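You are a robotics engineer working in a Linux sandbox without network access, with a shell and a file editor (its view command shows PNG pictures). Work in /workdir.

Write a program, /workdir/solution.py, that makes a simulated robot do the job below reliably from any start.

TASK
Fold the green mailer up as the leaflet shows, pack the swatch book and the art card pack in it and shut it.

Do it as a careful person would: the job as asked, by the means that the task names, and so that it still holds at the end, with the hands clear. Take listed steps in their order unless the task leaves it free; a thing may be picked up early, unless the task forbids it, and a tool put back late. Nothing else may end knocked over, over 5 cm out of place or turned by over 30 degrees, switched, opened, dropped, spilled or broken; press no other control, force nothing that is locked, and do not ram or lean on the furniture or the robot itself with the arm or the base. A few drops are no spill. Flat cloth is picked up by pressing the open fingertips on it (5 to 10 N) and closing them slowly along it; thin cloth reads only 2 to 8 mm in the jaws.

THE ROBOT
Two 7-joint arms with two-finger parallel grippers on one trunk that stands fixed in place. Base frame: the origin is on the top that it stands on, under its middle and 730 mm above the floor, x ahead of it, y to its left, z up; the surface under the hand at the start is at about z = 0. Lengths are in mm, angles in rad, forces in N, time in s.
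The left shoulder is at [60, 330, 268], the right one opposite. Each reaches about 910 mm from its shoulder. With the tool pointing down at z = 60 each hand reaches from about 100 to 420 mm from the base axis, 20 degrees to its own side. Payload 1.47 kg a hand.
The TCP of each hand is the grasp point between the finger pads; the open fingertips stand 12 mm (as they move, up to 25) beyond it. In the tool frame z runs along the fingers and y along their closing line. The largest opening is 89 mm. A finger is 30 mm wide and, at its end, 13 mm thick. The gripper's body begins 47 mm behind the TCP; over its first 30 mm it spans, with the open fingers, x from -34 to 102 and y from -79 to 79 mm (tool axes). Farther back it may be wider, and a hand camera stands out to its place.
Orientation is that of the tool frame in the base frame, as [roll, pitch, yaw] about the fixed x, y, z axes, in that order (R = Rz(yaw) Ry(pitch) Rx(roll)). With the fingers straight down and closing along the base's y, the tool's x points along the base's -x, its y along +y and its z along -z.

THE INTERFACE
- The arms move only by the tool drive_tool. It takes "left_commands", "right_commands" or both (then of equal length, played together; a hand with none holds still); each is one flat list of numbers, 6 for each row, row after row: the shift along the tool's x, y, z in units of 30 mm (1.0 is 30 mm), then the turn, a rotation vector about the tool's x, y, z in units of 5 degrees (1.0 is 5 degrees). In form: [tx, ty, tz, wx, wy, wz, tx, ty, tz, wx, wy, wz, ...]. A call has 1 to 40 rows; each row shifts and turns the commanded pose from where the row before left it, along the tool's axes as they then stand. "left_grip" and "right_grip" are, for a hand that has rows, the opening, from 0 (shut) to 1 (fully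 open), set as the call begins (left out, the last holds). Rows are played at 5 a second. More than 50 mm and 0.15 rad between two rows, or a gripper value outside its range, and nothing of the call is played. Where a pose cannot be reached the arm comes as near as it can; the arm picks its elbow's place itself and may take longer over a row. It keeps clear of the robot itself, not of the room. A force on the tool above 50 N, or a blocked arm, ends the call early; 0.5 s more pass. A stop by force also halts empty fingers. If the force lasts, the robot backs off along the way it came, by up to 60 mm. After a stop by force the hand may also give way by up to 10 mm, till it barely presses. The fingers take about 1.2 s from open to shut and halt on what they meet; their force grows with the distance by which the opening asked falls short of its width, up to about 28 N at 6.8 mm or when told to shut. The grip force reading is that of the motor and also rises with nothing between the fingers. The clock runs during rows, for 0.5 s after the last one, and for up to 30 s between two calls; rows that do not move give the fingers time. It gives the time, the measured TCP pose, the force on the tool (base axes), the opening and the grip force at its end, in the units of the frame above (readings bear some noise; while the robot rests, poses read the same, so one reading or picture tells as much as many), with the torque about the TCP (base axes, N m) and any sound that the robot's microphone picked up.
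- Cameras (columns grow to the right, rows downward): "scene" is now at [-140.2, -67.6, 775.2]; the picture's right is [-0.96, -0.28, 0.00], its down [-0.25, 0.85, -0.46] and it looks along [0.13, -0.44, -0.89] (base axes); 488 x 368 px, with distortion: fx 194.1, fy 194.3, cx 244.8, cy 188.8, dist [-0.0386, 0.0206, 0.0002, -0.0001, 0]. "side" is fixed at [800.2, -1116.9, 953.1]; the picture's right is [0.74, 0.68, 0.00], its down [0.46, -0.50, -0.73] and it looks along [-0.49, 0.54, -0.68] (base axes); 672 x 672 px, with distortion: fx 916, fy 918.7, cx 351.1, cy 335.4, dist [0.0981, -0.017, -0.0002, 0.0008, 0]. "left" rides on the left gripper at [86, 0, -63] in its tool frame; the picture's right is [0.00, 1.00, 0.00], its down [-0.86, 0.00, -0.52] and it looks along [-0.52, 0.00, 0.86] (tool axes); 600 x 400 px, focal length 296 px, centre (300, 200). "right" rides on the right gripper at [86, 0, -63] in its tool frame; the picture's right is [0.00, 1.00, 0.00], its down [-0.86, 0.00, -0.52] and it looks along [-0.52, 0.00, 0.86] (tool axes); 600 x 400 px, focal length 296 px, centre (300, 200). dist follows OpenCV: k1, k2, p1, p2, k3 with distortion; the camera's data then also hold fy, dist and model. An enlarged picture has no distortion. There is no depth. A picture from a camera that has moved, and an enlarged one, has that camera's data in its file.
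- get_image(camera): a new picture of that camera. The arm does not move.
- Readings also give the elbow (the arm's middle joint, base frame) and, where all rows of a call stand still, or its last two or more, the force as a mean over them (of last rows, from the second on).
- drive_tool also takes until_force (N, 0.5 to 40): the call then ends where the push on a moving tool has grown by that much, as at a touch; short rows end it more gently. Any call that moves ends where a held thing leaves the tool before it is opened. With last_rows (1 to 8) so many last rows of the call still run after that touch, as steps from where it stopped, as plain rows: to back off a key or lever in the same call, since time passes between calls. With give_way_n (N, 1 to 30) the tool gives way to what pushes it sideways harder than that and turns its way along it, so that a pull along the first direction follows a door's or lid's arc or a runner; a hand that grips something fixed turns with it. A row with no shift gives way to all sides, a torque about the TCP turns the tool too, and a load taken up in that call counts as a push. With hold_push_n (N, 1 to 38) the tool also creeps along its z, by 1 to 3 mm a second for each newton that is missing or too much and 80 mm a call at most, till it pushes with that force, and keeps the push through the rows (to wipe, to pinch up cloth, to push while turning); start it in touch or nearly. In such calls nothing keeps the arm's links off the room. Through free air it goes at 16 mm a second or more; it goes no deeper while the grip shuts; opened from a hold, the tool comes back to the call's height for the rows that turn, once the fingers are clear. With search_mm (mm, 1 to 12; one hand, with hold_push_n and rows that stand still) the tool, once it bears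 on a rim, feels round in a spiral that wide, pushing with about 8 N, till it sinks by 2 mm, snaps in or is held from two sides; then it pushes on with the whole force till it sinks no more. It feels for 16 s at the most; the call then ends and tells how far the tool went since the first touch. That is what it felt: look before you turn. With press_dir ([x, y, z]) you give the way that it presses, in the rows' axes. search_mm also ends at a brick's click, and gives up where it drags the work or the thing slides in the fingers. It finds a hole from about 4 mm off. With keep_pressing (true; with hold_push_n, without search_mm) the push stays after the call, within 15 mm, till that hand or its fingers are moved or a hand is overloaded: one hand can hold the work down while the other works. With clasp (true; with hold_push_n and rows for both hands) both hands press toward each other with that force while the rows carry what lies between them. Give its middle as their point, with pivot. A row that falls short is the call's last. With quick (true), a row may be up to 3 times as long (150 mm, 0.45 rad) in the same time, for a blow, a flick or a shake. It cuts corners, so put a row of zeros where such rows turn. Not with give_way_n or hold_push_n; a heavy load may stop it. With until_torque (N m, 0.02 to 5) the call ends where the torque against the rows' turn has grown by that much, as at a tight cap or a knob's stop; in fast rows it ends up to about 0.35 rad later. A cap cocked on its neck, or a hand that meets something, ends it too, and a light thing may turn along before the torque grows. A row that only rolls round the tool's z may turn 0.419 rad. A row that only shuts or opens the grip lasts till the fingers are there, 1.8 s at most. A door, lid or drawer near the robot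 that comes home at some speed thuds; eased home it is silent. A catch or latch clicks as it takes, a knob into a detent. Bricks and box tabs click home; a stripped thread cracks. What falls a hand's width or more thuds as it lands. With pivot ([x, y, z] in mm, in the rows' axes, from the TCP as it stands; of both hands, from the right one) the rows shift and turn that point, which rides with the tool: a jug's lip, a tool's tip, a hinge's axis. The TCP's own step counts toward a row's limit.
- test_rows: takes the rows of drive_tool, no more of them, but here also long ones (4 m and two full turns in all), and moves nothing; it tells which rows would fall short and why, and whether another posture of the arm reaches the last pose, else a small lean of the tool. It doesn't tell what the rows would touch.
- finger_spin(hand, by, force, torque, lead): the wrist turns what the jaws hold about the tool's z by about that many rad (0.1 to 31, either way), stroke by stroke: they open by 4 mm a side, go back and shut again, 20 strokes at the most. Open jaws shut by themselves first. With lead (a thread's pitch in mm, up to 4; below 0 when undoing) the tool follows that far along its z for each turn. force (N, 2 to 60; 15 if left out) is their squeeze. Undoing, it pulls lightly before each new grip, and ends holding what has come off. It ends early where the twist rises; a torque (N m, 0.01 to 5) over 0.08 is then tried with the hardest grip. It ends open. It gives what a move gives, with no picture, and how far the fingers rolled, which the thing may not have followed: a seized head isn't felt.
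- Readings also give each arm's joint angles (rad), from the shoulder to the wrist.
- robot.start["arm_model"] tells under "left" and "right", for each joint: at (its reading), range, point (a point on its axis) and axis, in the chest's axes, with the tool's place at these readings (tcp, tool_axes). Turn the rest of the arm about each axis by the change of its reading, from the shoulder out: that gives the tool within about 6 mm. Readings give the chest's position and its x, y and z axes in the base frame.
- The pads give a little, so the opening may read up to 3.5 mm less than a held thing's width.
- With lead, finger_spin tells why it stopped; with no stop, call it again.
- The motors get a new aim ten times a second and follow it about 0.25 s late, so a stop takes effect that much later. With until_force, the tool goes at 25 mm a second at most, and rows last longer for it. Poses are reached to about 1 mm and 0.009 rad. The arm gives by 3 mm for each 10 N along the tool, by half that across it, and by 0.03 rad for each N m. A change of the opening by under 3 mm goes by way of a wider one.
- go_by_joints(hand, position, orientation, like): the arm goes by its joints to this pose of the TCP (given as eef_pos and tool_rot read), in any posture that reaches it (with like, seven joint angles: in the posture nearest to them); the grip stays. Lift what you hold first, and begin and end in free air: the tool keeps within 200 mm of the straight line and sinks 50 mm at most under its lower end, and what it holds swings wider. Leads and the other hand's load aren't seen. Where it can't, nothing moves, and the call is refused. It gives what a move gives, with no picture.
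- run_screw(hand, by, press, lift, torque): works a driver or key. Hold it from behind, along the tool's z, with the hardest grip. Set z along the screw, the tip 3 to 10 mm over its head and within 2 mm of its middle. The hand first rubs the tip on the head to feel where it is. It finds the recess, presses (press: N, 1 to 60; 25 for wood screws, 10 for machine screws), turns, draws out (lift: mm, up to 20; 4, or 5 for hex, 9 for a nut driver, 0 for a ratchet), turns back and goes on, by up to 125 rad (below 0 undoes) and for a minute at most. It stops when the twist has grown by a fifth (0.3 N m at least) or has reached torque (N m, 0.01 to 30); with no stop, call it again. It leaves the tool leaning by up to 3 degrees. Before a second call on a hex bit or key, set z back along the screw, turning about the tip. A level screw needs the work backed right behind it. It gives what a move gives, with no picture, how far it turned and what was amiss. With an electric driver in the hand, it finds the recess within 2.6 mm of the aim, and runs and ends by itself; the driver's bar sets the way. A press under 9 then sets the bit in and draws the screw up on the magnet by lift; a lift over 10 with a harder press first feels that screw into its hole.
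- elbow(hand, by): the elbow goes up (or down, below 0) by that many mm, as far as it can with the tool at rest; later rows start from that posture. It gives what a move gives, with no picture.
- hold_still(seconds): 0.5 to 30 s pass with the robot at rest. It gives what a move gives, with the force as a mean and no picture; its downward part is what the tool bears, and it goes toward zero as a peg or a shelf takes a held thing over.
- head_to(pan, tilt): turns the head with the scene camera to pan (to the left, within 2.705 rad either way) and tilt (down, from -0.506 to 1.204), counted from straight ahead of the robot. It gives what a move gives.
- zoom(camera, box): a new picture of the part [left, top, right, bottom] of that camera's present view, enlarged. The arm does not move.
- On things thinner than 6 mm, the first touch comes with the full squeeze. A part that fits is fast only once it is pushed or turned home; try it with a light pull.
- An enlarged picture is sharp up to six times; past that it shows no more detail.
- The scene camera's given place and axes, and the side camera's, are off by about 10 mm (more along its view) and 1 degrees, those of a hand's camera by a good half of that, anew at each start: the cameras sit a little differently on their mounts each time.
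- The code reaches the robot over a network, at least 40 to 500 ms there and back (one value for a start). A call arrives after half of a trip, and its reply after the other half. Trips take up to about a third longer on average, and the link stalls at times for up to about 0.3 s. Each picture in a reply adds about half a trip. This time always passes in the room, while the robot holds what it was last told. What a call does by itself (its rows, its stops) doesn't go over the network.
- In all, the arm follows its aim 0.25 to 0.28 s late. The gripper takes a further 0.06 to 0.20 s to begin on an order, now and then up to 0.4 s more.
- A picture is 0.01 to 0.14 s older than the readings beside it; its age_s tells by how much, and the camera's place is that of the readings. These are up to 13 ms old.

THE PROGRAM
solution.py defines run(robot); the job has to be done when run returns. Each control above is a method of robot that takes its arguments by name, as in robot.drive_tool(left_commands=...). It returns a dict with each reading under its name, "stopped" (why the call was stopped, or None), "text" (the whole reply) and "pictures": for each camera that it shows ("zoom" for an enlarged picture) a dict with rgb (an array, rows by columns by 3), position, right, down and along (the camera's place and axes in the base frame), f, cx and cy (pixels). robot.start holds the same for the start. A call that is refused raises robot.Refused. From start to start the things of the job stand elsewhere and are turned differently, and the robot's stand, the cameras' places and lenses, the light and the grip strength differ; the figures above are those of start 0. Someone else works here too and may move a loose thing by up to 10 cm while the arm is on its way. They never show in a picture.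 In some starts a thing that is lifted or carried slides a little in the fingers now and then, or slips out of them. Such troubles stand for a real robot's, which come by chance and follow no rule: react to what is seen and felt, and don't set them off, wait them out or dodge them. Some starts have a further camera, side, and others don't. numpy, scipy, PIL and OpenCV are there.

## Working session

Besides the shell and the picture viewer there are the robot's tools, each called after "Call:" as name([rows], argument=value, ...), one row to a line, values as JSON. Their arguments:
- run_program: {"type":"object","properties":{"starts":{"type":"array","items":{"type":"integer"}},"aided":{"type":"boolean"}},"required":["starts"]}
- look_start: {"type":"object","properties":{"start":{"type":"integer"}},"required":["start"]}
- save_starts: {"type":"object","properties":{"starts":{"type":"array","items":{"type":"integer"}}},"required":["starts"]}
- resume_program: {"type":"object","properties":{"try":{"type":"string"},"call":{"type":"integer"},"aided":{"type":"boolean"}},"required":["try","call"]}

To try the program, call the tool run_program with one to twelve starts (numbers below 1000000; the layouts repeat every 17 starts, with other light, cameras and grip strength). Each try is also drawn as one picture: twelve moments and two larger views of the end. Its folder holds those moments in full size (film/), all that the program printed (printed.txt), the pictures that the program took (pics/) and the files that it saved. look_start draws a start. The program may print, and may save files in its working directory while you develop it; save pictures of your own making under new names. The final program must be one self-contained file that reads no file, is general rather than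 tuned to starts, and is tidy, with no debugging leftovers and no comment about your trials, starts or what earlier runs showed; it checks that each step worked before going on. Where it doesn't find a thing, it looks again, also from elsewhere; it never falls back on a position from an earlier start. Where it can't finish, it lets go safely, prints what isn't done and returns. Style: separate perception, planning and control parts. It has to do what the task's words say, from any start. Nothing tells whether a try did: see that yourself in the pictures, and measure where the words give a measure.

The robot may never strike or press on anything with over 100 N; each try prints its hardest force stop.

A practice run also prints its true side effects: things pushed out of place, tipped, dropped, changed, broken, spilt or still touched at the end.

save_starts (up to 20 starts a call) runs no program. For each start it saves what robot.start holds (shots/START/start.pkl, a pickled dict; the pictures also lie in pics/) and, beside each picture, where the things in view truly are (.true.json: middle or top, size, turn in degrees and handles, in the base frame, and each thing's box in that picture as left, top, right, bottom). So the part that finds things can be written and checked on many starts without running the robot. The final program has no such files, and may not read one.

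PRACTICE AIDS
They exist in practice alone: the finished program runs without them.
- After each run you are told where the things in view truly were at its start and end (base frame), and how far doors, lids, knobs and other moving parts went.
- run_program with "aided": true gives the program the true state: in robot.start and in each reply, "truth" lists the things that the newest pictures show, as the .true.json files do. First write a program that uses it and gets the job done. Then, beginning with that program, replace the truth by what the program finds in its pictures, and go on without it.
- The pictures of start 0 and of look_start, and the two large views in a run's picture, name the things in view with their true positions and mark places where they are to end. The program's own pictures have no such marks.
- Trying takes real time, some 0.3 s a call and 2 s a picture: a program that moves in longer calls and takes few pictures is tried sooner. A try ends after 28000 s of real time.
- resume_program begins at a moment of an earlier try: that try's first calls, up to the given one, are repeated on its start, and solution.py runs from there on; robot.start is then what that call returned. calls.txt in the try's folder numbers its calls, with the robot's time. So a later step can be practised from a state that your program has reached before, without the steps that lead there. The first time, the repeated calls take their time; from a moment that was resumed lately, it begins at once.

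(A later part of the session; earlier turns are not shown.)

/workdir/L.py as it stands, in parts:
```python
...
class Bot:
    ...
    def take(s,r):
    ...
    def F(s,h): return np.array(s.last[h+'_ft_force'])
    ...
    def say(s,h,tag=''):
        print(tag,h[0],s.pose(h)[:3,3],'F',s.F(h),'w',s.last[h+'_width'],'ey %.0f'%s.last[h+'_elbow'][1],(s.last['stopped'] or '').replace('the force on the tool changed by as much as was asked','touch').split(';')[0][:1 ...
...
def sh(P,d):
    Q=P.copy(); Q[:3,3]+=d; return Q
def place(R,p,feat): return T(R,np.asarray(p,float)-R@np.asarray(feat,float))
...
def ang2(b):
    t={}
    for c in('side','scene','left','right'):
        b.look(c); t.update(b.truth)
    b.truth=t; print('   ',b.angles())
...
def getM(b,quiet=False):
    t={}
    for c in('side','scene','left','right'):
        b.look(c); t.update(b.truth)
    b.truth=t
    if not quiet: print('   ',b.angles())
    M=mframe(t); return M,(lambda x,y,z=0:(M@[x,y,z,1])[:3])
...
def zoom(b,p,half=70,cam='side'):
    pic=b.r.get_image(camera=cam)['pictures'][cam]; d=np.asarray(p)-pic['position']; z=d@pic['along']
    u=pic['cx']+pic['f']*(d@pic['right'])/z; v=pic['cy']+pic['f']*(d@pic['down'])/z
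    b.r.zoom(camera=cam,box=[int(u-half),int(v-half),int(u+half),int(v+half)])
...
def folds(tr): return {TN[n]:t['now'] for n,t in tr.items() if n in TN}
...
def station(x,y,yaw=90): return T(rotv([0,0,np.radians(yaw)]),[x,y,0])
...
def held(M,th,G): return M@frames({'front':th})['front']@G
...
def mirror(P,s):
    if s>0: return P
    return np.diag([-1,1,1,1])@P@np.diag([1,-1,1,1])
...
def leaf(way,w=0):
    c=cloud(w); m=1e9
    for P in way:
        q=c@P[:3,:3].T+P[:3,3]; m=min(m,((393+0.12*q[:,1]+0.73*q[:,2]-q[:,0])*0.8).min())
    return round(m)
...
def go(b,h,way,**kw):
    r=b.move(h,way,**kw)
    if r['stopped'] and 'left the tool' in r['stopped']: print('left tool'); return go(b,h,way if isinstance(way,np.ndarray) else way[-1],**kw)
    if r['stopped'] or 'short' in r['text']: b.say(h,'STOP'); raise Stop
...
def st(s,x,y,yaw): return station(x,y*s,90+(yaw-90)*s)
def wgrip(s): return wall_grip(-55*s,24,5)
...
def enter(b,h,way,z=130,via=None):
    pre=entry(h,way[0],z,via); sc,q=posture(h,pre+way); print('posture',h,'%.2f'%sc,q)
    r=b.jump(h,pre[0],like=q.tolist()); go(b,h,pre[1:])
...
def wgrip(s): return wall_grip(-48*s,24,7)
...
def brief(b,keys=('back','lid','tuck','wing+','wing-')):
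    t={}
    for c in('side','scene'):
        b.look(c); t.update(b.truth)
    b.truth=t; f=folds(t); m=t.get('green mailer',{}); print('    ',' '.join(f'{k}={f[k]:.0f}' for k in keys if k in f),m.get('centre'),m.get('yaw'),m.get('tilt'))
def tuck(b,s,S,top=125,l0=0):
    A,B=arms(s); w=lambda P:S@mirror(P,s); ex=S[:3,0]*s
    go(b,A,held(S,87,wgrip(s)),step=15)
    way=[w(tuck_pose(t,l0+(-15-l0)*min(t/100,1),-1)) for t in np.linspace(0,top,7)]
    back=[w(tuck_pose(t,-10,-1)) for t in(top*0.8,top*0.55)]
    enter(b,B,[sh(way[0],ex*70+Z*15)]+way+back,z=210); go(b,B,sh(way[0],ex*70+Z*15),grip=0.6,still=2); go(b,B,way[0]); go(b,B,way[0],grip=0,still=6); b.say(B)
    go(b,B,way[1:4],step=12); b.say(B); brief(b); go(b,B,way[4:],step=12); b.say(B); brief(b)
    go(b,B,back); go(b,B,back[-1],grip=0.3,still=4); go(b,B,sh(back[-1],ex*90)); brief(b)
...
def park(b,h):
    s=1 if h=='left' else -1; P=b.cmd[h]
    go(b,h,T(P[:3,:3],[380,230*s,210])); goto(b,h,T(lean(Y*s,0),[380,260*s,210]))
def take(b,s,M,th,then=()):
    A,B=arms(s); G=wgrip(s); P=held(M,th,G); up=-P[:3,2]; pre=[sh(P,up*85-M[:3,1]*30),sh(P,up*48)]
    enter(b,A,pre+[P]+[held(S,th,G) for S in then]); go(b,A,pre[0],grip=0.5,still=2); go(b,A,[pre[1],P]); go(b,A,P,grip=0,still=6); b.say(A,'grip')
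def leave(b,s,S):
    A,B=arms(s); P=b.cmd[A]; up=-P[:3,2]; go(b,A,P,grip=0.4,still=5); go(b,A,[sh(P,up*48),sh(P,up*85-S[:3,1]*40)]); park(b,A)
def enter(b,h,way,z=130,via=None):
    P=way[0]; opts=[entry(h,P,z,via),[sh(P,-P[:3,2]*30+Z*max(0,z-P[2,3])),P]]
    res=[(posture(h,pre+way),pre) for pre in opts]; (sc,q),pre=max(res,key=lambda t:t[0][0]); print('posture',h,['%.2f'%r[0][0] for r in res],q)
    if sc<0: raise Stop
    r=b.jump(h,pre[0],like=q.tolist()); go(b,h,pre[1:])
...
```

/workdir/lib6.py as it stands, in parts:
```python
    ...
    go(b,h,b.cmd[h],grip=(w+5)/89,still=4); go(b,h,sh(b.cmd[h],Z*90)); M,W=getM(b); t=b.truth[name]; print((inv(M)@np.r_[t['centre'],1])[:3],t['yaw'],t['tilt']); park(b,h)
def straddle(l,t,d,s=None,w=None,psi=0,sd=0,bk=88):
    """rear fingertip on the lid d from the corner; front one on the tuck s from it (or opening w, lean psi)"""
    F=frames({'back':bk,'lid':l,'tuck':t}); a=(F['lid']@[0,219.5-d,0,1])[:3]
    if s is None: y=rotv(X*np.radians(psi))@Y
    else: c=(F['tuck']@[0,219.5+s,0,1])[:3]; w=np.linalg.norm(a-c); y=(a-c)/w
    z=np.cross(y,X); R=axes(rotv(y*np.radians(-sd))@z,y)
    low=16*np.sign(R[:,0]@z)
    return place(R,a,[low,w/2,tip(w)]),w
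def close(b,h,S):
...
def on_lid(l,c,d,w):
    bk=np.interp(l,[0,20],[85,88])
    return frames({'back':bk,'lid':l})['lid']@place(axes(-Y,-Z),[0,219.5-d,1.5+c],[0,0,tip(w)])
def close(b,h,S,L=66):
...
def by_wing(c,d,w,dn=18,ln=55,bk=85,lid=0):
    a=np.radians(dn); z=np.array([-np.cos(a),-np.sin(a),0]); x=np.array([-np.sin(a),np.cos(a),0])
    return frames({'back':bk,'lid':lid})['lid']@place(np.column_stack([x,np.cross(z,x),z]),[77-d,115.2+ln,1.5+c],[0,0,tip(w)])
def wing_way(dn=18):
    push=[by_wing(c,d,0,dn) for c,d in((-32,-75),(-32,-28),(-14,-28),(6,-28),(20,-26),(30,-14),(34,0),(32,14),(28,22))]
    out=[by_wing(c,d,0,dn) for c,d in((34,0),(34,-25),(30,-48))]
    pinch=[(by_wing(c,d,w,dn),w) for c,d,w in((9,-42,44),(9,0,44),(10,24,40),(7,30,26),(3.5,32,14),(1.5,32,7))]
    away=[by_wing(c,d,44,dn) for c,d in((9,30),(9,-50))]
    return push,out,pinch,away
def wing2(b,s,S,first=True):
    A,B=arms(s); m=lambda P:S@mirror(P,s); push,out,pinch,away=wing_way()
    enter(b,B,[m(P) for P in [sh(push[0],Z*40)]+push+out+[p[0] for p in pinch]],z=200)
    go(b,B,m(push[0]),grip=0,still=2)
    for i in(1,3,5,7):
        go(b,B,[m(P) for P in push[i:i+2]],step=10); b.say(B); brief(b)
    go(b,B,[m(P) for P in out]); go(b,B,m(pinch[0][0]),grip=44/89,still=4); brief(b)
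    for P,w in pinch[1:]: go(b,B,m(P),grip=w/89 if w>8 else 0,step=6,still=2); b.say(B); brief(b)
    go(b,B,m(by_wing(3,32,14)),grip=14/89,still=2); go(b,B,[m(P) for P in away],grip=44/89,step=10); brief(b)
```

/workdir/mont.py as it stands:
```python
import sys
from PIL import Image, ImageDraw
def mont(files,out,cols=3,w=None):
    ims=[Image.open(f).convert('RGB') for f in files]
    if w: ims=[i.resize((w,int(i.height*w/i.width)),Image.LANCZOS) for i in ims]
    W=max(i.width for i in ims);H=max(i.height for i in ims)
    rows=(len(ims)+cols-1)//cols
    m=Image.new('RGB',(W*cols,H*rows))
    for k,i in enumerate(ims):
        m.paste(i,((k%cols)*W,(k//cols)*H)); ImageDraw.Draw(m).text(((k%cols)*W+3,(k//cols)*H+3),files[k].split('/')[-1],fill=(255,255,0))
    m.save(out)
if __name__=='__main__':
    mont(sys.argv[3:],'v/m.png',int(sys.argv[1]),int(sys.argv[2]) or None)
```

```bash
cd /workdir; sh pr 62 | tail -50 | cut -c1-100
```

```text
 l [238.4 124.2 124.3] F [-0.2  0.7  0.5] w 0.1 ey 355 
     back=84 lid=3 tuck=62 wing+=2 [222.0, -24.0, 2.0] 52.0 0
 l [264.2 101.7 126.3] F [-0.3  1.8  1.1] w 0.1 ey 363 
     back=90 lid=6 wing+=26 wing-=0 [223.0, -24.0, 3.0] 51.0 1
 l [261.2  75.  128.6] F [2.6 7.2 0.2] w 0.1 ey 356 
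     back=90 lid=6 tuck=56 wing+=95 [220.0, -25.0, 5.0] 53.0 3
 l [242.   57.3 128.9] F [2.3 1.3 1.2] w 0.1 ey 347 
     back=91 lid=-5 tuck=52 wing+=149 wing-=0 [219.0, -25.0, 2.0] 53.0 0
     back=91 lid=-1 wing+=78 wing-=0 [221.0, -25.0, 2.0] 52.0 0
 l [239.4  88.  125.6] F [1.4 1.1 0.7] w 43.6 ey 350 
     back=91 lid=-1 tuck=52 wing+=103 wing-=0 [221.0, -25.0, 2.0] 52.0 0
 l [226.2  67.6 126.7] F [2.7 0.9 0.8] w 40.1 ey 334 
     back=91 lid=-2 tuck=52 wing+=140 wing-=0 [220.0, -25.0, 2.0] 53.0 0
 l [220.8  65.5 126.7] F [ 1.3 -0.2  1.8] w 26.0 ey 335 
     back=91 lid=-5 tuck=52 wing+=154 [220.0, -25.0, 2.0] 53.0 0
 l [216.5  65.6 126. ] F [2.3 0.5 1. ] w 14.5 ey 332 
     back=90 lid=-6 tuck=52 wing+=167 [220.0, -25.0, 2.0] 53.0 0
 l [215.1  67.  126.1] F [ 0.9 -1.   1.1] w 7.6 ey 330 
     back=89 lid=-6 tuck=52 wing+=172 [220.0, -25.0, 2.0] 53.0 0
     back=89 lid=-1 wing+=99 wing-=0 [221.0, -25.0, 2.0] 52.0 0
    front=87 back=89 tuck=52 fear+=89 wing+=98 outer+=90 top+=87 inner+=92 outer-=90 top-=88 inner-=
posture left ['0.56', '0.54'] [-0.3 -0.3  1.1  2.5  0.4  0.8  2.1]
grip l [288.7  48.5  49.5] F [0.1 0.  0.8] w 2.8 ey 287 
     back=89 lid=-1 tuck=52 wing+=98 wing-=0 [221.0, 27.0, 2.0] 128.0 0
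posture right ['0.30', '0.51'] [-0.9 -0.1  0.8  2.5  0.7  1.8 -2.8]
 r [ 238.7 -124.2  123. ] F [ 0.  -0.4 -0.7] w 0.0 ey -356 
     back=89 lid=-1 tuck=52 wing+=98 wing-=0 [221.0, 27.0, 2.0] 128.0 0
 r [ 263.6 -101.5  126.4] F [-1.1 -1.7 -1.5] w 0.0 ey -365 
     back=90 lid=6 tuck=52 wing+=98 wing-=20 [222.0, 27.0, 4.0] 129.0 2
 r [261.6 -73.7 127.6] F [ 2.  -3.7 -1.8] w 0.0 ey -357 
     back=90 lid=6 tuck=52 wing+=99 wing-=87 [220.0, 27.0, 4.0] 128.0 2
 r [243.8 -58.5 126.5] F [ 2.5 -1.   0.6] w 0.0 ey -350 
     back=90 lid=-4 tuck=52 wing+=99 wing-=140 [218.0, 28.0, 2.0] 127.0 0
     back=90 lid=-1 tuck=52 wing+=99 wing-=74 [220.0, 27.0, 2.0] 128.0 0
 r [238.7 -87.7 125.2] F [ 1.2 -0.8  0.3] w 43.6 ey -348 
     back=90 lid=-1 tuck=52 wing+=99 wing-=97 [220.0, 27.0, 2.0] 128.0 0
 r [225.4 -68.7 126.7] F [ 0.7  0.1 -1.1] w 39.7 ey -340 
     back=90 lid=-2 tuck=52 wing+=99 wing-=140 [219.0, 27.0, 2.0] 127.0 0
 r [219.8 -66.8 127. ] F [ 1.3 -0.2  0.6] w 26.0 ey -334 
     back=90 lid=-5 tuck=52 wing+=99 wing-=156 [219.0, 27.0, 2.0] 128.0 0
 r [216.1 -67.  126.2] F [ 0.8 -0.2  0.8] w 14.0 ey -332 
     back=90 lid=-6 tuck=52 wing+=99 wing-=169 [219.0, 27.0, 2.0] 128.0 0
 r [214.5 -68.1 126.5] F [2.  0.7 3.6] w 7.2 ey -331 
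     back=88 lid=-4 tuck=52 wing+=99 wing-=172 [219.0, 27.0, 2.0] 128.0 0
     back=88 lid=-1 tuck=52 wing+=99 wing-=100 [220.0, 27.0, 2.0] 128.0 0
CLOSE 707.8
    front=87 back=88 tuck=52 fear+=89 wing+=98 outer+=90 top+=86 inner+=93 wing-=99 outer-=90 top-=8
[14, 23, 32, 40, 56, 66] [-54, -45, -36, -27, -12, 0] 1
posture right ['0.52', '0.48'] [ 1.  -0.2  0.3  2.2  0.1  1.1 -0.3]
     back=88 lid=-1 tuck=52 wing+=98 wing-=99 [239.0, 70.0, 2.0] 90.0 0
```

```bash
cd /workdir
cat >> lib6.py <<'E'
def close2(b,h,S):
    s=1 if h=='left' else -1; m=lambda P:S@mirror(P,s); f=lambda *a,**k:(lambda P,w:(m(P),w))(*straddle(*a,**k))
    p2=[f(40,67,30,42),f(47,75,38,42),f(53,85,45,42),f(55,97,56,42),f(57,105,60,42),f(62,105,60,39),f(68,103,58,31)]
    w=p2[-1][1]; p3=[f(l,90,d,w=w,psi=p)[0] for l,d,p in((69,42,-4),(72,28,-4),(80,22,-4),(88,22,-4),(92,22,-4),(96,22,-4))]
    print([round(p[1]) for p in p2],[round(np.degrees(np.arcsin(p[0][2,1]))) for p in p2])
    P=sh(p2[0][0],Z*40); enter(b,h,[P]+[p[0] for p in p2]+p3,z=200); go(b,h,P,grip=p2[0][1]/89,still=4); brief(b)
    for P,w in p2: go(b,h,P,grip=w/89,step=6); b.say(h); brief(b)
    for P in p3: go(b,h,P,step=6); b.say(h); brief(b)
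    go(b,h,sh(P,Z*80)); brief(b); b.r.hold_still(seconds=3); ang2(b)
E
cat > exp.py <<'E'
def job(b):
    M,W=getM(b); close2(b,'right',M)
E
sh mk; sh pr 0
```

```text
runs/061_start6
570 764.1 s get_image
```

Call:
resume_program(try="061_start6", call=570, aided=true)

```text
start 6: the program ran to its end; ended at 808 s after 56 calls; force stops 0; side effects: none; picture: runs/062_start6/film.png
truly, at the start (base frame, mm): green mailer middle [265.0, -9.0, 2.0], turned 92.0 degrees; swatch book middle [246.0, -392.0, 9.0], turned 88.0 degrees; green mailer inside top [261.0, -9.0, 3.0], turned 92.0 degrees; art card pack middle [262.0, 266.0, 9.0], turned 38.0 degrees; green mailer right front ear middle [344.0, 104.0, 2.0], turned to -0.0 degrees (shut 90.0, open 0.0); green mailer front wall middle [349.0, -5.0, 2.0], turned to -0.0 degrees (shut 90.0, open 0.0); green mailer right outer wall middle [260.0, 110.0, 2.0], turned to -0.0 degrees (shut 90.0, open 0.0); green mailer right wall top middle [259.0, 144.0, 2.0], turned to 0.0 degrees (shut 90.0, open 0.0); green mailer right inner wall middle [257.0, 177.0, 2.0], turned to 0.0 degrees (shut 90.0, open 0.0); green mailer left front ear middle [353.0, -114.0, 2.0], turned to -0.0 degrees (shut 90.0, open 0.0); green mailer left inner wall middle [273.0, -195.0, 2.0], turned to 0.0 degrees (shut 90.0, open 0.0); green mailer right back ear middle [178.0, 96.0, 2.0], turned to 0.0 degrees (shut 90.0, open 0.0); green mailer left wall top middle [272.0, -161.0, 2.0], turned to 0.0 degrees (shut 90.0, open 0.0); green mailer back wall middle [181.0, -12.0, 2.0], turned to -0.0 degrees (shut 90.0, open 0.0); green mailer left outer wall middle [271.0, -128.0, 2.0], turned to -0.0 degrees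 (shut 90.0, open 0.0); green mailer left back ear middle [187.0, -121.0, 2.0], turned to 0.0 degrees (shut 90.0, open 0.0)
truly, at the end (base frame, mm): green mailer middle [196.0, 70.0, 2.0], turned 89.0 degrees; swatch book middle [196.0, 31.0, 12.0], turned 179.0 degrees; green mailer inside top [192.0, 70.0, 3.0], turned 89.0 degrees; art card pack middle [195.0, 104.0, 12.0], turned 0.0 degrees; green mailer tuck flap middle [251.0, 69.0, 121.0], turned to 53.8 degrees (shut 90.0, open 0.0); green mailer lid middle [184.0, 70.0, 95.0], turned to 50.1 degrees (shut 90.0, open 0.0); green mailer right lid wing middle [199.0, 143.0, 78.0], turned to 98.3 degrees (shut 90.0, open 0.0); green mailer front wall middle [251.0, 69.0, 32.0], turned to 86.8 degrees (shut 90.0, open 0.0); green mailer right wall top middle [197.0, 155.0, 63.0], turned to 86.0 degrees (shut 90.0, open 0.0); green mailer left wall top middle [194.0, -15.0, 63.0], turned to 87.8 degrees (shut 90.0, open 0.0); green mailer right front ear middle [229.0, 154.0, 32.0], turned to 89.4 degrees (shut 90.0, open 0.0); green mailer right inner wall middle [197.0, 151.0, 33.0], turned to 93.3 degrees (shut 90.0, open 0.0); green mailer back wall middle [142.0, 71.0, 32.0], turned to 91.3 degrees (shut 90.0, open 0.0); green mailer left inner wall middle [194.0, -12.0, 33.0], turned to 91.5 degrees (shut 90.0, open 0.0); green mailer right outer wall middle [197.0, 158.0, 32.0], turned to 89.5 degrees (shut 90.0, open 0.0); green mailer left outer wall middle [194.0, -19.0, 32.0], turned to 89.5 degrees (shut 90.0, open 0.0)
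truly, parts that move: green mailer right front ear turns from 90 (shut) to 0 (open) degrees: -0 at the start, -0 to 89.5 on the way, 89.4 at the end; green mailer front wall turns from 90 (shut) to 0 (open) degrees: -0 at the start, -0 to 89.2 on the way, 86.8 at the end; green mailer right outer wall turns from 90 (shut) to 0 (open) degrees: -0 at the start, -0 to 89.5 on the way, 89.5 at the end; green mailer right wall top turns from 90 (shut) to 0 (open) degrees: 0 at the start, 0 to 87.4 on the way, 86 at the end; green mailer right inner wall turns from 90 (shut) to 0 (open) degrees: 0 at the start, 0 to 93.3 on the way, 93.3 at the end; green mailer left front ear turns from 90 (shut) to 0 (open) degrees: -0 at the start, -0 to -0 on the way, -0 at the end; green mailer left inner wall turns from 90 (shut) to 0 (open) degrees: 0 at the start, 0 to 91.5 on the way, 91.5 at the end; green mailer right back ear turns from 90 (shut) to 0 (open) degrees: 0 at the start, 0 to 0 on the way, 0 at the end
    front=87 back=88 lid=39 tuck=67 fear+=89 wing+=98 outer+=90 top+=86 inner+=93 bear-=90 wing-=99 top-=88 inner-=91 ?bear+,fear-,outer- M=[173.0, 71.0, 2.0] 89.0 tilt 0
[62, 65, 66, 68, 66, 65, 61] [12, 5, -2, -3, -5, -8, -7]
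posture right ['0.95', '0.96'] [ 2.2 -0.3 -0.7  2.3 -0.4  1.1  0.1]
     back=88 lid=39 tuck=67 wing+=98 wing-=99 [173.0, 71.0, 2.0] 89.0 0
 r [188.8  69.4 148.9] F [0.2 0.6 0.5] w 61.9 ey -304 
     back=88 lid=39 tuck=67 wing+=98 wing-=99 [173.0, 71.0, 2.0] 89.0 0
 r [194.8  70.5 133.6] F [-0.5  0.   0.3] w 65.6 ey -292 
     back=88 lid=46 tuck=73 wing+=98 wing-=99 [173.0, 71.0, 2.0] 89.0 0
 r [196.2  70.3 119.6] F [0.1 0.  0.7] w 66.8 ey -275 
     back=88 lid=52 tuck=83 wing+=98 wing-=99 [172.0, 71.0, 2.0] 89.0 0
 r [189.7  70.8 111. ] F [ 0.4 -0.4  0.3] w 68.6 ey -271 
     back=88 lid=57 tuck=86 wing+=98 wing-=99 [167.0, 71.0, 2.0] 90.0 0
 r [187.4  71.  106.5] F [0.3 1.7 1.8] w 65.8 ey -260 
     back=88 lid=62 tuck=86 wing+=98 wing-=99 [162.0, 71.0, 2.0] 90.0 0
 r [189.2  69.8 101.9] F [ 1.  -1.   2.6] w 64.4 ey -254 
     back=88 lid=66 tuck=85 wing+=98 wing-=99 [162.0, 71.0, 2.0] 89.0 0
 r [191.6  70.5 100.7] F [ 0.6 -0.2  1.4] w 64.4 ey -248 
     back=89 lid=69 tuck=84 wing+=98 wing-=99 [163.0, 71.0, 2.0] 89.0 0
 r [202.   70.2 111.2] F [-0.2 -0.4  2.2] w 61.3 ey -276 
     back=89 lid=64 tuck=70 wing+=98 wing-=99 [177.0, 71.0, 2.0] 89.0 0
 r [216.3  70.8 113.2] F [-1.4  0.6 -0.1] w 61.3 ey -269 
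     back=89 lid=64 tuck=67 wing+=98 wing-=99 [190.0, 72.0, 2.0] 89.0 0
 r [226.8  71.3 104.2] F [-1.  -0.3  0.5] w 61.3 ey -257 
     back=90 lid=72 tuck=66 wing+=98 wing-=99 [195.0, 72.0, 2.0] 89.0 0
 r [228.4  70.6  94.7] F [1.  2.1 3.8] w 61.3 ey -246 
     back=90 lid=82 tuck=62 wing+=98 wing-=99 [195.0, 72.0, 2.0] 89.0 0
 r [228.1  70.6  90.3] F [-2.2  0.2  6.6] w 62.0 ey -244 
     back=91 lid=84 tuck=50 wing+=98 wing-=99 [195.0, 72.0, 2.0] 89.0 0
 r [226.5  70.6  87.4] F [-5.   0.1 11.9] w 62.8 ey -238 
     back=91 lid=85 tuck=39 wing+=98 wing-=99 [195.0, 72.0, 2.0] 89.0 0
     back=91 lid=50 tuck=54 wing+=98 wing-=99 [196.0, 70.0, 2.0] 89.0 0
    front=87 back=91 lid=50 tuck=54 fear+=89 wing+=98 outer+=90 top+=86 inner+=93 wing-=99 outer-=90 top-=88 inner-=92 ?bear+,bear-,fear- M=[196.0, 70.0, 2.0] 89.0 tilt 0
```

```bash
cd /workdir
sed -i 's/(7,30,26),(3.5,32,14),(1.5,32,7))\]\n    away/XX/' lib6.py; python3 - <<'E'
s=open('lib6.py').read()
s=s.replace("pinch=[(by_wing(c,d,w,dn),w) for c,d,w in((9,-42,44),(9,0,44),(10,24,40),(7,30,26),(3.5,32,14),(1.5,32,7))]","pinch=[(by_wing(c,d,w,dn),w) for c,d,w in((9,-42,44),(9,0,44),(10,24,40),(7,30,26),(5,32,18))]")
s=s.replace("go(b,B,m(by_wing(3,32,14)),grip=14/89,still=2); ","")
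open('lib6.py','w').write(s)
E
cat > exp.py <<'E'
def job(b):
    M,W=getM(b); S=st(1,222,-25,52); take(b,1,M,87,[S]); brief(b); tuck(b,1,S,l0=folds(b.truth).get('lid',0)); wing2(b,1,S); park(b,'left')
    S=station(235,0); go(b,'right',held(S,87,wgrip(1)),step=15); leave(b,1,S)
    M,W=getM(b); S=st(-1,222,-25,52); take(b,-1,M,87,[S]); go(b,'left',held(S,87,wgrip(-1)),step=15); brief(b); wing2(b,-1,S); park(b,'right')
    S=st(-1,240,-70,90); go(b,'left',held(S,87,wgrip(-1)),step=15); leave(b,-1,S); print('CLOSE',b.last['time_s'])
    M,W=getM(b); close(b,'right',M)
E
sh mk
```

```text
(no output)
```

Call:
resume_program(try="058_start6", call=369, aided=true)

```text
start 6: the program ran to its end; ended at 756 s after 193 calls; force stops 0; side effects: none; picture: runs/063_start6/film.png
truly, at the start (base frame, mm): green mailer middle [265.0, -9.0, 2.0], turned 92.0 degrees; swatch book middle [246.0, -392.0, 9.0], turned 88.0 degrees; green mailer inside top [261.0, -9.0, 3.0], turned 92.0 degrees; art card pack middle [262.0, 266.0, 9.0], turned 38.0 degrees; green mailer right front ear middle [344.0, 104.0, 2.0], turned to -0.0 degrees (shut 90.0, open 0.0); green mailer front wall middle [349.0, -5.0, 2.0], turned to -0.0 degrees (shut 90.0, open 0.0); green mailer right outer wall middle [260.0, 110.0, 2.0], turned to -0.0 degrees (shut 90.0, open 0.0); green mailer right wall top middle [259.0, 144.0, 2.0], turned to 0.0 degrees (shut 90.0, open 0.0); green mailer right inner wall middle [257.0, 177.0, 2.0], turned to 0.0 degrees (shut 90.0, open 0.0); green mailer left front ear middle [353.0, -114.0, 2.0], turned to -0.0 degrees (shut 90.0, open 0.0); green mailer left inner wall middle [273.0, -195.0, 2.0], turned to 0.0 degrees (shut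 90.0, open 0.0); green mailer right back ear middle [178.0, 96.0, 2.0], turned to 0.0 degrees (shut 90.0, open 0.0); green mailer left wall top middle [272.0, -161.0, 2.0], turned to 0.0 degrees (shut 90.0, open 0.0); green mailer back wall middle [181.0, -12.0, 2.0], turned to -0.0 degrees (shut 90.0, open 0.0); green mailer left outer wall middle [271.0, -128.0, 2.0], turned to -0.0 degrees (shut 90.0, open 0.0); green mailer left back ear middle [187.0, -121.0, 2.0], turned to 0.0 degrees (shut 90.0, open 0.0)
truly, at the end (base frame, mm): green mailer middle [269.0, 73.0, 2.0], turned 90.0 degrees; swatch book middle [271.0, 35.0, 12.0], turned 178.0 degrees; art card pack middle [271.0, 107.0, 12.0], turned 0.0 degrees; green mailer tuck flap middle [309.0, 73.0, 105.0], turned to 102.8 degrees (shut 90.0, open 0.0); green mailer lid middle [257.0, 74.0, 96.0], turned to 48.9 degrees (shut 90.0, open 0.0); green mailer right lid wing middle [272.0, 150.0, 79.0], turned to 92.0 degrees (shut 90.0, open 0.0); green mailer front wall middle [325.0, 73.0, 32.0], turned to 86.9 degrees (shut 90.0, open 0.0); green mailer left wall top middle [269.0, -12.0, 63.0], turned to 88.4 degrees (shut 90.0, open 0.0); green mailer right wall top middle [270.0, 159.0, 63.0], turned to 86.7 degrees (shut 90.0, open 0.0); green mailer back wall middle [216.0, 74.0, 32.0], turned to 91.3 degrees (shut 90.0, open 0.0); green mailer left inner wall middle [269.0, -8.0, 33.0], turned to 91.0 degrees (shut 90.0, open 0.0); green mailer right inner wall middle [270.0, 155.0, 33.0], turned to 92.6 degrees (shut 90.0, open 0.0); green mailer right front ear middle [301.0, 159.0, 32.0], turned to 89.4 degrees (shut 90.0, open 0.0); green mailer left outer wall middle [269.0, -15.0, 32.0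], turned to 89.5 degrees (shut 90.0, open 0.0); green mailer right outer wall middle [270.0, 162.0, 32.0], turned to 89.5 degrees (shut 90.0, open 0.0)
truly, parts that move: green mailer right front ear turns from 90 (shut) to 0 (open) degrees: -0 at the start, -0 to 89.4 on the way, 89.4 at the end; green mailer front wall turns from 90 (shut) to 0 (open) degrees: -0 at the start, -0 to 89.4 on the way, 86.9 at the end; green mailer right outer wall turns from 90 (shut) to 0 (open) degrees: -0 at the start, -0 to 89.5 on the way, 89.5 at the end; green mailer right wall top turns from 90 (shut) to 0 (open) degrees: 0 at the start, 0 to 87.4 on the way, 86.7 at the end; green mailer right inner wall turns from 90 (shut) to 0 (open) degrees: 0 at the start, 0 to 92.6 on the way, 92.6 at the end; green mailer left front ear turns from 90 (shut) to 0 (open) degrees: -0 at the start, -0 to -0 on the way, -0 at the end; green mailer left inner wall turns from 90 (shut) to 0 (open) degrees: 0 at the start, 0 to 91 on the way, 91 at the end; green mailer right back ear turns from 90 (shut) to 0 (open) degrees: 0 at the start, 0 to 89.4 on the way, 89.4 at the end
0 0
 r [178.2  69.5 191.7] F [ 0.7 -1.   2.2] w 43.8 ey -318 
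     back=90 lid=0 tuck=84 wing+=92 wing-=92 [240.0, 71.0, 2.0] 90.0 0
 r [182.   71.8 168.9] F [ 0.  -0.2  5.2] w 40.2 ey -308 
     back=90 lid=2 tuck=136 wing+=92 wing-=92 [238.0, 73.0, 2.0] 91.0 1
 r [179.   72.  162.6] F [0.7 0.4 3.5] w 25.8 ey -305 
     back=90 lid=0 tuck=143 wing+=92 wing-=92 [238.0, 73.0, 7.0] 91.0 6
 r [175.3  71.3 161. ] F [-0.2  0.3  2.2] w 15.4 ey -302 
     back=90 lid=-1 tuck=158 wing+=92 wing-=92 [238.0, 73.0, 6.0] 91.0 5
 r [174.2  70.5 159.9] F [0.7 0.2 0.5] w 7.3 ey -306 
     back=90 lid=-3 tuck=172 wing+=92 wing-=92 [237.0, 73.0, 4.0] 91.0 2
 r [235.   71.3 146.6] F [0.8 0.6 1.4] w 7.3 ey -240 
     back=91 lid=28 tuck=172 wing+=92 wing-=92 [237.0, 73.0, 2.0] 91.0 0
 r [273.5  71.6 104. ] F [-1.2  0.2  1.5] w 7.3 ey -185 
     back=91 lid=63 tuck=172 wing+=92 wing-=92 [237.0, 73.0, 2.0] 91.0 0
 r [274.1  71.6 105.5] F [-1.5  1.2  1.7] w 14.7 ey -192 
     back=91 lid=62 tuck=157 wing+=92 wing-=92 [237.0, 73.0, 2.0] 91.0 0
 r [275.8  71.3 106.8] F [0.5 0.6 2.5] w 22.7 ey -200 
     back=91 lid=62 tuck=141 wing+=92 wing-=92 [237.0, 72.0, 2.0] 91.0 0
 r [276.5  71.8 107. ] F [-0.3  0.3  1.1] w 32.0 ey -210 
     back=91 lid=61 tuck=123 wing+=92 wing-=92 [237.0, 73.0, 2.0] 90.0 0
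 r [277.8  72.9 109.4] F [ 1.2 -0.4  1.6] w 40.1 ey -220 
     back=91 lid=60 tuck=107 wing+=92 wing-=92 None None None
 r [285.8  72.6 112.5] F [-0.3 -0.3  2.5] w 56.3 ey -243 
     back=91 lid=60 tuck=103 wing+=92 wing-=92 None None None
 r [289.2  72.  115.1] F [-1.5  0.6  0.8] w 66.7 ey -250 
     back=91 lid=61 tuck=103 wing+=92 wing-=92 None None None
 r [292.1  72.4 108.1] F [ 0.  -0.3  1.4] w 66.5 ey -252 
     back=91 lid=70 tuck=103 wing+=92 wing-=92 None None None
 r [296.8  72.4  97.8] F [-1.4 -0.1  2.3] w 66.9 ey -246 
     back=91 lid=79 tuck=102 wing+=92 wing-=92 None None None
 r [297.4  72.4  93. ] F [-3.  -3.2  8.2] w 67.7 ey -245 
     back=91 lid=82 tuck=102 wing+=92 wing-=92 None None None
 r [298.4  74.2  87.9] F [-2.5  1.6  9.4] w 68.5 ey -241 
     back=91 lid=82 tuck=102 wing+=92 wing-=92 None None None
 r [297.9  72.7  78.8] F [-1.9  0.8  4.8] w 69.2 ey -236 
     back=91 lid=82 tuck=102 wing+=92 wing-=92 None None None
     back=91 lid=49 tuck=103 wing+=92 wing-=92 [269.0, 73.0, 2.0] 90.0 0
    front=87 back=91 lid=49 tuck=103 fear+=89 wing+=92 outer+=90 top+=87 inner+=93 wing-=92 outer-=90 top-=88 inner-=91 ?bear+,bear-,fear- M=[269.0, 73.0, 2.0] 90.0 tilt 0
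```

```bash
cd /workdir; sh pr 62 | grep -A1 -E "w 1[78]\.|CLOSE" | cut -c1-100
```

```text
 l [218.   64.5 126.4] F [-0.2 -0.2  0.3] w 17.7 ey 329 
     back=91 lid=-6 tuck=52 wing+=162 [220.0, -25.0, 2.0] 53.0 0
--
 r [218.  -65.3 127. ] F [ 1.8 -0.9  0.7] w 17.4 ey -331 
     back=90 lid=-6 tuck=52 wing+=92 wing-=163 [220.0, 26.0, 2.0] 128.0 0
--
CLOSE 699.9
    front=87 back=90 tuck=52 fear+=89 wing+=92 outer+=90 top+=87 inner+=92 wing-=92 outer-=90 top-=8
```

```bash
cd /workdir
cat >> lib6.py <<'E'
def close(b,h,S,L=68):
    s=1 if h=='left' else -1; m=lambda P:S@mirror(P,s); f=lambda *a,**k:(lambda P,w:(m(P),w))(*straddle(*a,**k))
    p1=[(m(on_lid(0,c,d,w)),w) for c,d,w in((9,-45,44),(9,0,44),(11,18,40),(13,27,30))]
    sw=[m(on_lid(10,13,28,30))]+[f(l,135,37,37)[0] for l in np.linspace(24,L,5)]
    p2=[f(L,120,35,34),f(L,104,32,30),f(L+1,95,27,w=56,psi=12),f(L+2,95,25,w=66,psi=0)]
    p3=[f(l,90,d,w=66,psi=p)[0] for l,d,p in((78,24,-4),(84,22,-4),(90,22,-4),(94,22,-4),(97,22,-4))]
    print([round(p[1]) for p in p2],[round(np.degrees(np.arcsin(p[0][2,1]))) for p in p2],leaf(sw))
    enter(b,h,[p[0] for p in p1]+sw+[p[0] for p in p2]+p3,z=200); go(b,h,p1[0][0],grip=44/89,still=4)
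    for P,w in p1[1:]: go(b,h,P,grip=w/89,step=6,still=2); b.say(h); brief(b)
    for i in(0,2,4): go(b,h,sw[i:i+2],step=8); b.say(h); brief(b)
    for P,w in p2: go(b,h,P,grip=w/89,step=6); b.say(h); brief(b)
    for P in p3: go(b,h,P,step=6); b.say(h); brief(b)
    go(b,h,sh(P,Z*80)); brief(b); b.r.hold_still(seconds=3); ang2(b)
E
sed -i 's/psi=0,sd=0,bk=88/psi=0,sd=0,bk=90/; s/\[0,20\],\[85,88\]/[0,20],[88,90]/' lib6.py
cat > exp.py <<'E'
def job(b):
    M,W=getM(b); close(b,'right',M)
E
sh mk;  grep -n "go_by" runs/063_start6/calls.txt | tail -2
```

```text
491:491 699.9 s go_by_joints
496:496 706.1 s go_by_joints
```

Call:
resume_program(try="063_start6", call=491, aided=true)

```text
start 6: the program ran to its end; ended at 749 s after 60 calls; force stops 0; side effects: none; picture: runs/064_start6/film.png
truly, at the start (base frame, mm): green mailer middle [265.0, -9.0, 2.0], turned 92.0 degrees; swatch book middle [246.0, -392.0, 9.0], turned 88.0 degrees; green mailer inside top [261.0, -9.0, 3.0], turned 92.0 degrees; art card pack middle [262.0, 266.0, 9.0], turned 38.0 degrees; green mailer right front ear middle [344.0, 104.0, 2.0], turned to -0.0 degrees (shut 90.0, open 0.0); green mailer front wall middle [349.0, -5.0, 2.0], turned to -0.0 degrees (shut 90.0, open 0.0); green mailer right outer wall middle [260.0, 110.0, 2.0], turned to -0.0 degrees (shut 90.0, open 0.0); green mailer right wall top middle [259.0, 144.0, 2.0], turned to 0.0 degrees (shut 90.0, open 0.0); green mailer right inner wall middle [257.0, 177.0, 2.0], turned to 0.0 degrees (shut 90.0, open 0.0); green mailer left front ear middle [353.0, -114.0, 2.0], turned to -0.0 degrees (shut 90.0, open 0.0); green mailer left inner wall middle [273.0, -195.0, 2.0], turned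 to 0.0 degrees (shut 90.0, open 0.0); green mailer right back ear middle [178.0, 96.0, 2.0], turned to 0.0 degrees (shut 90.0, open 0.0); green mailer left wall top middle [272.0, -161.0, 2.0], turned to 0.0 degrees (shut 90.0, open 0.0); green mailer back wall middle [181.0, -12.0, 2.0], turned to -0.0 degrees (shut 90.0, open 0.0); green mailer left outer wall middle [271.0, -128.0, 2.0], turned to -0.0 degrees (shut 90.0, open 0.0); green mailer left back ear middle [187.0, -121.0, 2.0], turned to 0.0 degrees (shut 90.0, open 0.0)
truly, at the end (base frame, mm): green mailer middle [251.0, 71.0, 2.0], turned 91.0 degrees; art card pack middle [250.0, 105.0, 12.0], turned 1.0 degrees; green mailer lid middle [250.0, 71.0, 69.0], turned to 82.0 degrees (shut 90.0, open 0.0); green mailer tuck flap middle [302.0, 71.0, 48.0], turned to 95.9 degrees (shut 90.0, open 0.0); green mailer front wall middle [306.0, 71.0, 32.0], turned to 86.9 degrees (shut 90.0, open 0.0); green mailer right wall top middle [250.0, 156.0, 63.0], turned to 86.7 degrees (shut 90.0, open 0.0); green mailer left wall top middle [252.0, -15.0, 63.0], turned to 88.4 degrees (shut 90.0, open 0.0); green mailer right lid wing middle [252.0, 147.0, 46.0], turned to 92.1 degrees (shut 90.0, open 0.0); green mailer right front ear middle [281.0, 156.0, 32.0], turned to 89.4 degrees (shut 90.0, open 0.0); green mailer left front ear middle [284.0, -14.0, 32.0], turned to 89.4 degrees (shut 90.0, open 0.0); green mailer right inner wall middle [250.0, 152.0, 33.0], turned to 92.6 degrees (shut 90.0, open 0.0); green mailer left inner wall middle [252.0, -11.0, 33.0], turned to 91.0 degrees (shut 90.0, open 0.0); green mailer right outer wall middle [250.0, 159.0, 32.0], turned to 89.5 degrees (shut 90.0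, open 0.0); green mailer back wall middle [197.0, 70.0, 32.0], turned to 91.3 degrees (shut 90.0, open 0.0); green mailer left outer wall middle [252.0, -18.0, 32.0], turned to 89.5 degrees (shut 90.0, open 0.0)
truly, parts that move: green mailer right front ear turns from 90 (shut) to 0 (open) degrees: -0 at the start, -0 to 89.5 on the way, 89.4 at the end; green mailer front wall turns from 90 (shut) to 0 (open) degrees: -0 at the start, -0 to 89.4 on the way, 86.9 at the end; green mailer right outer wall turns from 90 (shut) to 0 (open) degrees: -0 at the start, -0 to 89.6 on the way, 89.5 at the end; green mailer right wall top turns from 90 (shut) to 0 (open) degrees: 0 at the start, 0 to 87.4 on the way, 86.7 at the end; green mailer right inner wall turns from 90 (shut) to 0 (open) degrees: 0 at the start, 0 to 92.6 on the way, 92.6 at the end; green mailer left front ear turns from 90 (shut) to 0 (open) degrees: -0 at the start, -0 to 89.4 on the way, 89.4 at the end; green mailer left inner wall turns from 90 (shut) to 0 (open) degrees: 0 at the start, 0 to 91 on the way, 91 at the end; green mailer right back ear turns from 90 (shut) to 0 (open) degrees: 0 at the start, 0 to 0 on the way, 0 at the end
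    front=87 back=90 tuck=52 fear+=89 wing+=92 outer+=90 top+=87 inner+=92 wing-=92 outer-=90 top-=88 ?bear+,bear-,fear-,inner- M=[240.0, 71.0, 2.0] 90.0 tilt 0
[37, 41, 56, 66] [-37, -28, -12, 0] 60
posture right ['0.63', '0.57'] [ 1.  -0.2  0.3  2.2  0.1  1.1 -0.4]
 r [187.7  69.8 191.6] F [ 1.2 -0.4  2.6] w 43.9 ey -314 
     back=90 lid=0 tuck=89 wing+=92 wing-=92 [240.0, 71.0, 2.0] 90.0 0
 r [191.6  71.  175.1] F [ 0.7 -1.2  4.4] w 40.5 ey -306 
     back=90 lid=4 tuck=124 wing+=92 wing-=92 [239.0, 72.0, 2.0] 90.0 0
 r [194.6  71.6 167.4] F [1.  0.3 4.1] w 29.5 ey -299 
     back=90 lid=2 tuck=138 wing+=92 wing-=92 [239.0, 72.0, 2.0] 90.0 0
 r [228.2  72.1 151. ] F [-1.  -0.7  5.7] w 31.2 ey -284 
     back=91 lid=21 tuck=133 wing+=92 wing-=92 [240.0, 72.0, 2.0] 90.0 0
 r [257.1  71.7 127.4] F [-1.5  1.3  3.3] w 31.0 ey -241 
     back=91 lid=43 tuck=135 wing+=92 wing-=92 [240.0, 71.0, 2.0] 91.0 0
 r [277.6  71.9  95.3] F [-0.4 -1.   3.1] w 31.0 ey -195 
     back=91 lid=66 tuck=134 wing+=92 wing-=92 [240.0, 71.0, 2.0] 91.0 0
 r [280.1  71.7  98.7] F [0.3 1.  2.7] w 38.1 ey -210 
     back=91 lid=65 tuck=119 wing+=92 wing-=92 [241.0, 71.0, 2.0] 91.0 0
 r [283.   71.7 102.8] F [1.7 0.1 2.7] w 40.9 ey -218 
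     back=91 lid=65 tuck=107 wing+=92 wing-=92 None None None
 r [289.5  71.2 108.1] F [-0.4  1.2  2. ] w 56.0 ey -238 
     back=91 lid=64 tuck=103 wing+=92 wing-=92 None None None
 r [292.7  71.7 111.6] F [0.3 0.1 3.1] w 66.2 ey -248 
     back=91 lid=64 tuck=103 wing+=92 wing-=92 None None None
 r [295.2  72.2 103.7] F [ 0.  -0.8  2.3] w 66.2 ey -248 
     back=91 lid=73 tuck=101 wing+=92 wing-=92 None None None
 r [298.9  72.4  96. ] F [-1.5  0.3  3. ] w 66.2 ey -248 
     back=91 lid=80 tuck=97 wing+=92 wing-=92 None None None
 r [300.2  71.5  86.9] F [-0.8 -0.4  2.5] w 66.2 ey -243 
     back=91 lid=88 tuck=91 wing+=92 wing-=92 None None None
 r [300.1  71.8  82.6] F [-0.7 -2.9  7.6] w 66.6 ey -237 
     back=91 lid=91 tuck=88 wing+=92 wing-=92 None None None
 r [299.   72.   81.6] F [-2.5 -2.1 10.7] w 67.6 ey -237 
     back=91 lid=91 tuck=88 wing+=92 wing-=92 None None None
     back=91 lid=82 tuck=96 wing+=92 wing-=92 None None None
    front=87 back=91 lid=82 tuck=96 fear+=89 wing+=92 outer+=90 top+=87 inner+=93 fear-=89 wing-=92 outer-=90 top-=88 inner-=91 ?bear+,bear- M=[251.0, 71.0, 2.0] 91.0 tilt 0
```

```bash
cd /workdir
sh pr 0; cat > exp.py <<'E'
def job(b):
    M,W=getM(b); M=station(251,71,91); W=lambda x,y,z=0:(M@[x,y,z,1])[:3]; h='right'; zoom(b,W(0,0,40),70)
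    for y in(-38,-20):
        P=place(b.cmd[h][:3,:3],W(0,y,90),[0,0,24.4]); go(b,h,P,grip=0,still=5); go(b,h,sh(P,-Z*18),step=5)
        for i in range(8):
            go(b,h,sh(b.cmd[h],-Z*3),step=3); b.say(h); brief(b)
            if b.F(h)[2]>25: break
        b.r.hold_still(seconds=5); go(b,h,sh(P,-Z*15),step=2); brief(b); go(b,h,P); brief(b)
    go(b,h,sh(P,Z*80)); zoom(b,W(0,0,40),70)
E
sh mk
```

```text
runs/064_start6
551 748.9 s get_image
```

Call:
resume_program(try="064_start6", call=551, aided=true)

```text
start 6: the program ran to its end; ended at 811 s after 75 calls; force stops 0; side effects: none; picture: runs/065_start6/film.png
truly, at the start (base frame, mm): green mailer middle [265.0, -9.0, 2.0], turned 92.0 degrees; swatch book middle [246.0, -392.0, 9.0], turned 88.0 degrees; green mailer inside top [261.0, -9.0, 3.0], turned 92.0 degrees; art card pack middle [262.0, 266.0, 9.0], turned 38.0 degrees; green mailer right front ear middle [344.0, 104.0, 2.0], turned to -0.0 degrees (shut 90.0, open 0.0); green mailer front wall middle [349.0, -5.0, 2.0], turned to -0.0 degrees (shut 90.0, open 0.0); green mailer right outer wall middle [260.0, 110.0, 2.0], turned to -0.0 degrees (shut 90.0, open 0.0); green mailer right wall top middle [259.0, 144.0, 2.0], turned to 0.0 degrees (shut 90.0, open 0.0); green mailer right inner wall middle [257.0, 177.0, 2.0], turned to 0.0 degrees (shut 90.0, open 0.0); green mailer left front ear middle [353.0, -114.0, 2.0], turned to -0.0 degrees (shut 90.0, open 0.0); green mailer left inner wall middle [273.0, -195.0, 2.0], turned to 0.0 degrees (shut 90.0, open 0.0); green mailer right back ear middle [178.0, 96.0, 2.0], turned to 0.0 degrees (shut 90.0, open 0.0); green mailer left wall top middle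 [272.0, -161.0, 2.0], turned to 0.0 degrees (shut 90.0, open 0.0); green mailer back wall middle [181.0, -12.0, 2.0], turned to -0.0 degrees (shut 90.0, open 0.0); green mailer left outer wall middle [271.0, -128.0, 2.0], turned to -0.0 degrees (shut 90.0, open 0.0); green mailer left back ear middle [187.0, -121.0, 2.0], turned to 0.0 degrees (shut 90.0, open 0.0)
truly, at the end (base frame, mm): green mailer middle [252.0, 72.0, 2.0], turned 91.0 degrees; art card pack middle [251.0, 106.0, 12.0], turned 1.0 degrees; green mailer lid middle [251.0, 72.0, 63.0], turned to 88.2 degrees (shut 90.0, open 0.0); green mailer left wall top middle [253.0, -13.0, 63.0], turned to 88.3 degrees (shut 90.0, open 0.0); green mailer right wall top middle [251.0, 158.0, 63.0], turned to 86.6 degrees (shut 90.0, open 0.0); green mailer tuck flap middle [303.0, 73.0, 37.0], turned to 91.1 degrees (shut 90.0, open 0.0); green mailer front wall middle [307.0, 73.0, 32.0], turned to 86.8 degrees (shut 90.0, open 0.0); green mailer left lid wing middle [253.0, -4.0, 41.0], turned to 91.8 degrees (shut 90.0, open 0.0); green mailer right lid wing middle [251.0, 149.0, 41.0], turned to 92.0 degrees (shut 90.0, open 0.0); green mailer back wall middle [198.0, 72.0, 32.0], turned to 91.3 degrees (shut 90.0, open 0.0); green mailer left inner wall middle [253.0, -9.0, 33.0], turned to 91.0 degrees (shut 90.0, open 0.0); green mailer left front ear middle [285.0, -12.0, 32.0], turned to 89.4 degrees (shut 90.0, open 0.0); green mailer right inner wall middle [251.0, 154.0, 33.0], turned to 92.7 degrees (shut 90.0, open 0.0); green mailer left outer wall middle [253.0, -16.0, 32.0], turned to 89.5 degrees (shut 90.0, open 0.0); green mailer right front ear middle [282.0, 158.0, 32.0], turned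 to 89.4 degrees (shut 90.0, open 0.0); green mailer right outer wall middle [250.0, 161.0, 32.0], turned to 89.5 degrees (shut 90.0, open 0.0)
truly, parts that move: green mailer right front ear turns from 90 (shut) to 0 (open) degrees: -0 at the start, -0 to 89.4 on the way, 89.4 at the end; green mailer front wall turns from 90 (shut) to 0 (open) degrees: -0 at the start, -0 to 87 on the way, 86.8 at the end; green mailer right outer wall turns from 90 (shut) to 0 (open) degrees: -0 at the start, -0 to 89.6 on the way, 89.5 at the end; green mailer right wall top turns from 90 (shut) to 0 (open) degrees: 0 at the start, 0 to 86.9 on the way, 86.6 at the end; green mailer right inner wall turns from 90 (shut) to 0 (open) degrees: 0 at the start, 0 to 92.7 on the way, 92.7 at the end; green mailer left front ear turns from 90 (shut) to 0 (open) degrees: -0 at the start, -0 to 89.4 on the way, 89.4 at the end; green mailer left inner wall turns from 90 (shut) to 0 (open) degrees: 0 at the start, 0 to 91 on the way, 91 at the end; green mailer right back ear turns from 90 (shut) to 0 (open) degrees: 0 at the start, 0 to 0 on the way, 0 at the end
 lid=82 tuck=96 fear+=89 wing+=92 outer+=90 top+=87 inner+=93 fear-=89 wing-=92 outer-=90 top-=88 inner-=91 ?bear+,bear- M=[251.0, 71.0, 2.0] 91.0 tilt 0
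 r [287.   69.8  93. ] F [0.4 0.2 1.5] w 0.1 ey -245 
     back=91 lid=86 tuck=93 wing+=92 wing-=92 [251.0, 71.0, 2.0] 91.0 0
 r [287.3  69.9  90.6] F [ 0.7 -0.3  0.6] w 0.1 ey -247 
     back=91 lid=88 tuck=92 wing+=92 wing-=92 [251.0, 71.0, 2.0] 91.0 0
 r [287.3  70.2  87.7] F [ 1.  -0.4  1.4] w 0.1 ey -244 
     back=91 lid=90 tuck=90 wing+=92 wing-=92 [251.0, 71.0, 2.0] 91.0 0
 r [287.3  70.1  85.1] F [-0.5  0.1  2.4] w 0.1 ey -241 
     back=91 lid=91 tuck=88 wing+=92 wing-=92 [251.0, 71.0, 2.0] 91.0 0
 r [287.4  70.2  84.6] F [-1.5 -3.4  7.7] w 0.1 ey -244 
     back=91 lid=91 tuck=88 wing+=92 wing-=92 [251.0, 71.0, 2.0] 91.0 0
 r [287.5  70.3  84.1] F [-0.6 -4.  13.8] w 0.1 ey -244 
     back=91 lid=91 tuck=88 wing+=92 wing-=92 [251.0, 71.0, 2.0] 91.0 0
 r [287.5  70.4  84. ] F [-2.4 -6.7 18.9] w 0.1 ey -244 
     back=91 lid=91 tuck=88 wing+=92 wing-=92 [251.0, 71.0, 2.0] 91.0 0
 r [287.6  70.5  83.9] F [ -3.9 -10.4  24.8] w 0.1 ey -244 
     back=91 lid=91 tuck=88 wing+=92 wing-=92 [251.0, 71.0, 2.0] 91.0 0
     back=91 lid=88 tuck=91 wing+=92 wing-=92 [251.0, 72.0, 2.0] 91.0 0
     back=91 lid=88 tuck=91 wing+=92 wing-=92 [251.0, 72.0, 2.0] 91.0 0
 r [268.6  68.6  93.4] F [-0.8 -0.4  0.2] w 0.1 ey -252 
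     back=91 lid=88 tuck=91 wing+=92 wing-=92 [251.0, 72.0, 2.0] 91.0 0
 r [267.6  69.9  90.8] F [ 0.   1.  -0.4] w 0.1 ey -252 
     back=91 lid=88 tuck=91 wing+=92 wing-=92 [251.0, 72.0, 2.0] 91.0 0
 r [267.6  70.1  88.3] F [0.7 0.  0.5] w 0.1 ey -251 
     back=91 lid=89 tuck=90 wing+=92 wing-=92 [251.0, 72.0, 2.0] 91.0 0
 r [267.6  69.7  85.6] F [0.2 0.2 3.4] w 0.1 ey -248 
     back=91 lid=91 tuck=88 wing+=92 wing-=92 [251.0, 72.0, 2.0] 91.0 0
 r [267.7  69.7  85.1] F [-2.1 -1.   9. ] w 0.1 ey -248 
     back=91 lid=91 tuck=88 wing+=92 wing-=92 [251.0, 72.0, 2.0] 91.0 0
 r [267.8  70.   84.8] F [-3.6 -5.  15.5] w 0.1 ey -248 
     back=91 lid=91 tuck=88 wing+=92 wing-=92 [251.0, 72.0, 2.0] 91.0 0
 r [268.   70.2  84.7] F [-6.2 -7.6 22.1] w 0.1 ey -248 
     back=91 lid=91 tuck=88 wing+=92 wing-=92 [251.0, 72.0, 2.0] 91.0 0
 r [268.1  70.3  84.6] F [-6.4 -9.6 26.1] w 0.1 ey -248 
     back=91 lid=91 tuck=88 wing+=92 wing-=92 [251.0, 72.0, 2.0] 91.0 0
     back=91 lid=88 tuck=91 wing+=92 wing-=92 [252.0, 72.0, 2.0] 91.0 0
     back=91 lid=88 tuck=91 wing+=92 wing-=92 [252.0, 72.0, 2.0] 91.0 0
```

```bash
cd /workdir; python3 mont.py 2 600 $(ls runs/065_start6/pics/*zoom*.png)
```

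```text
(no output)
```

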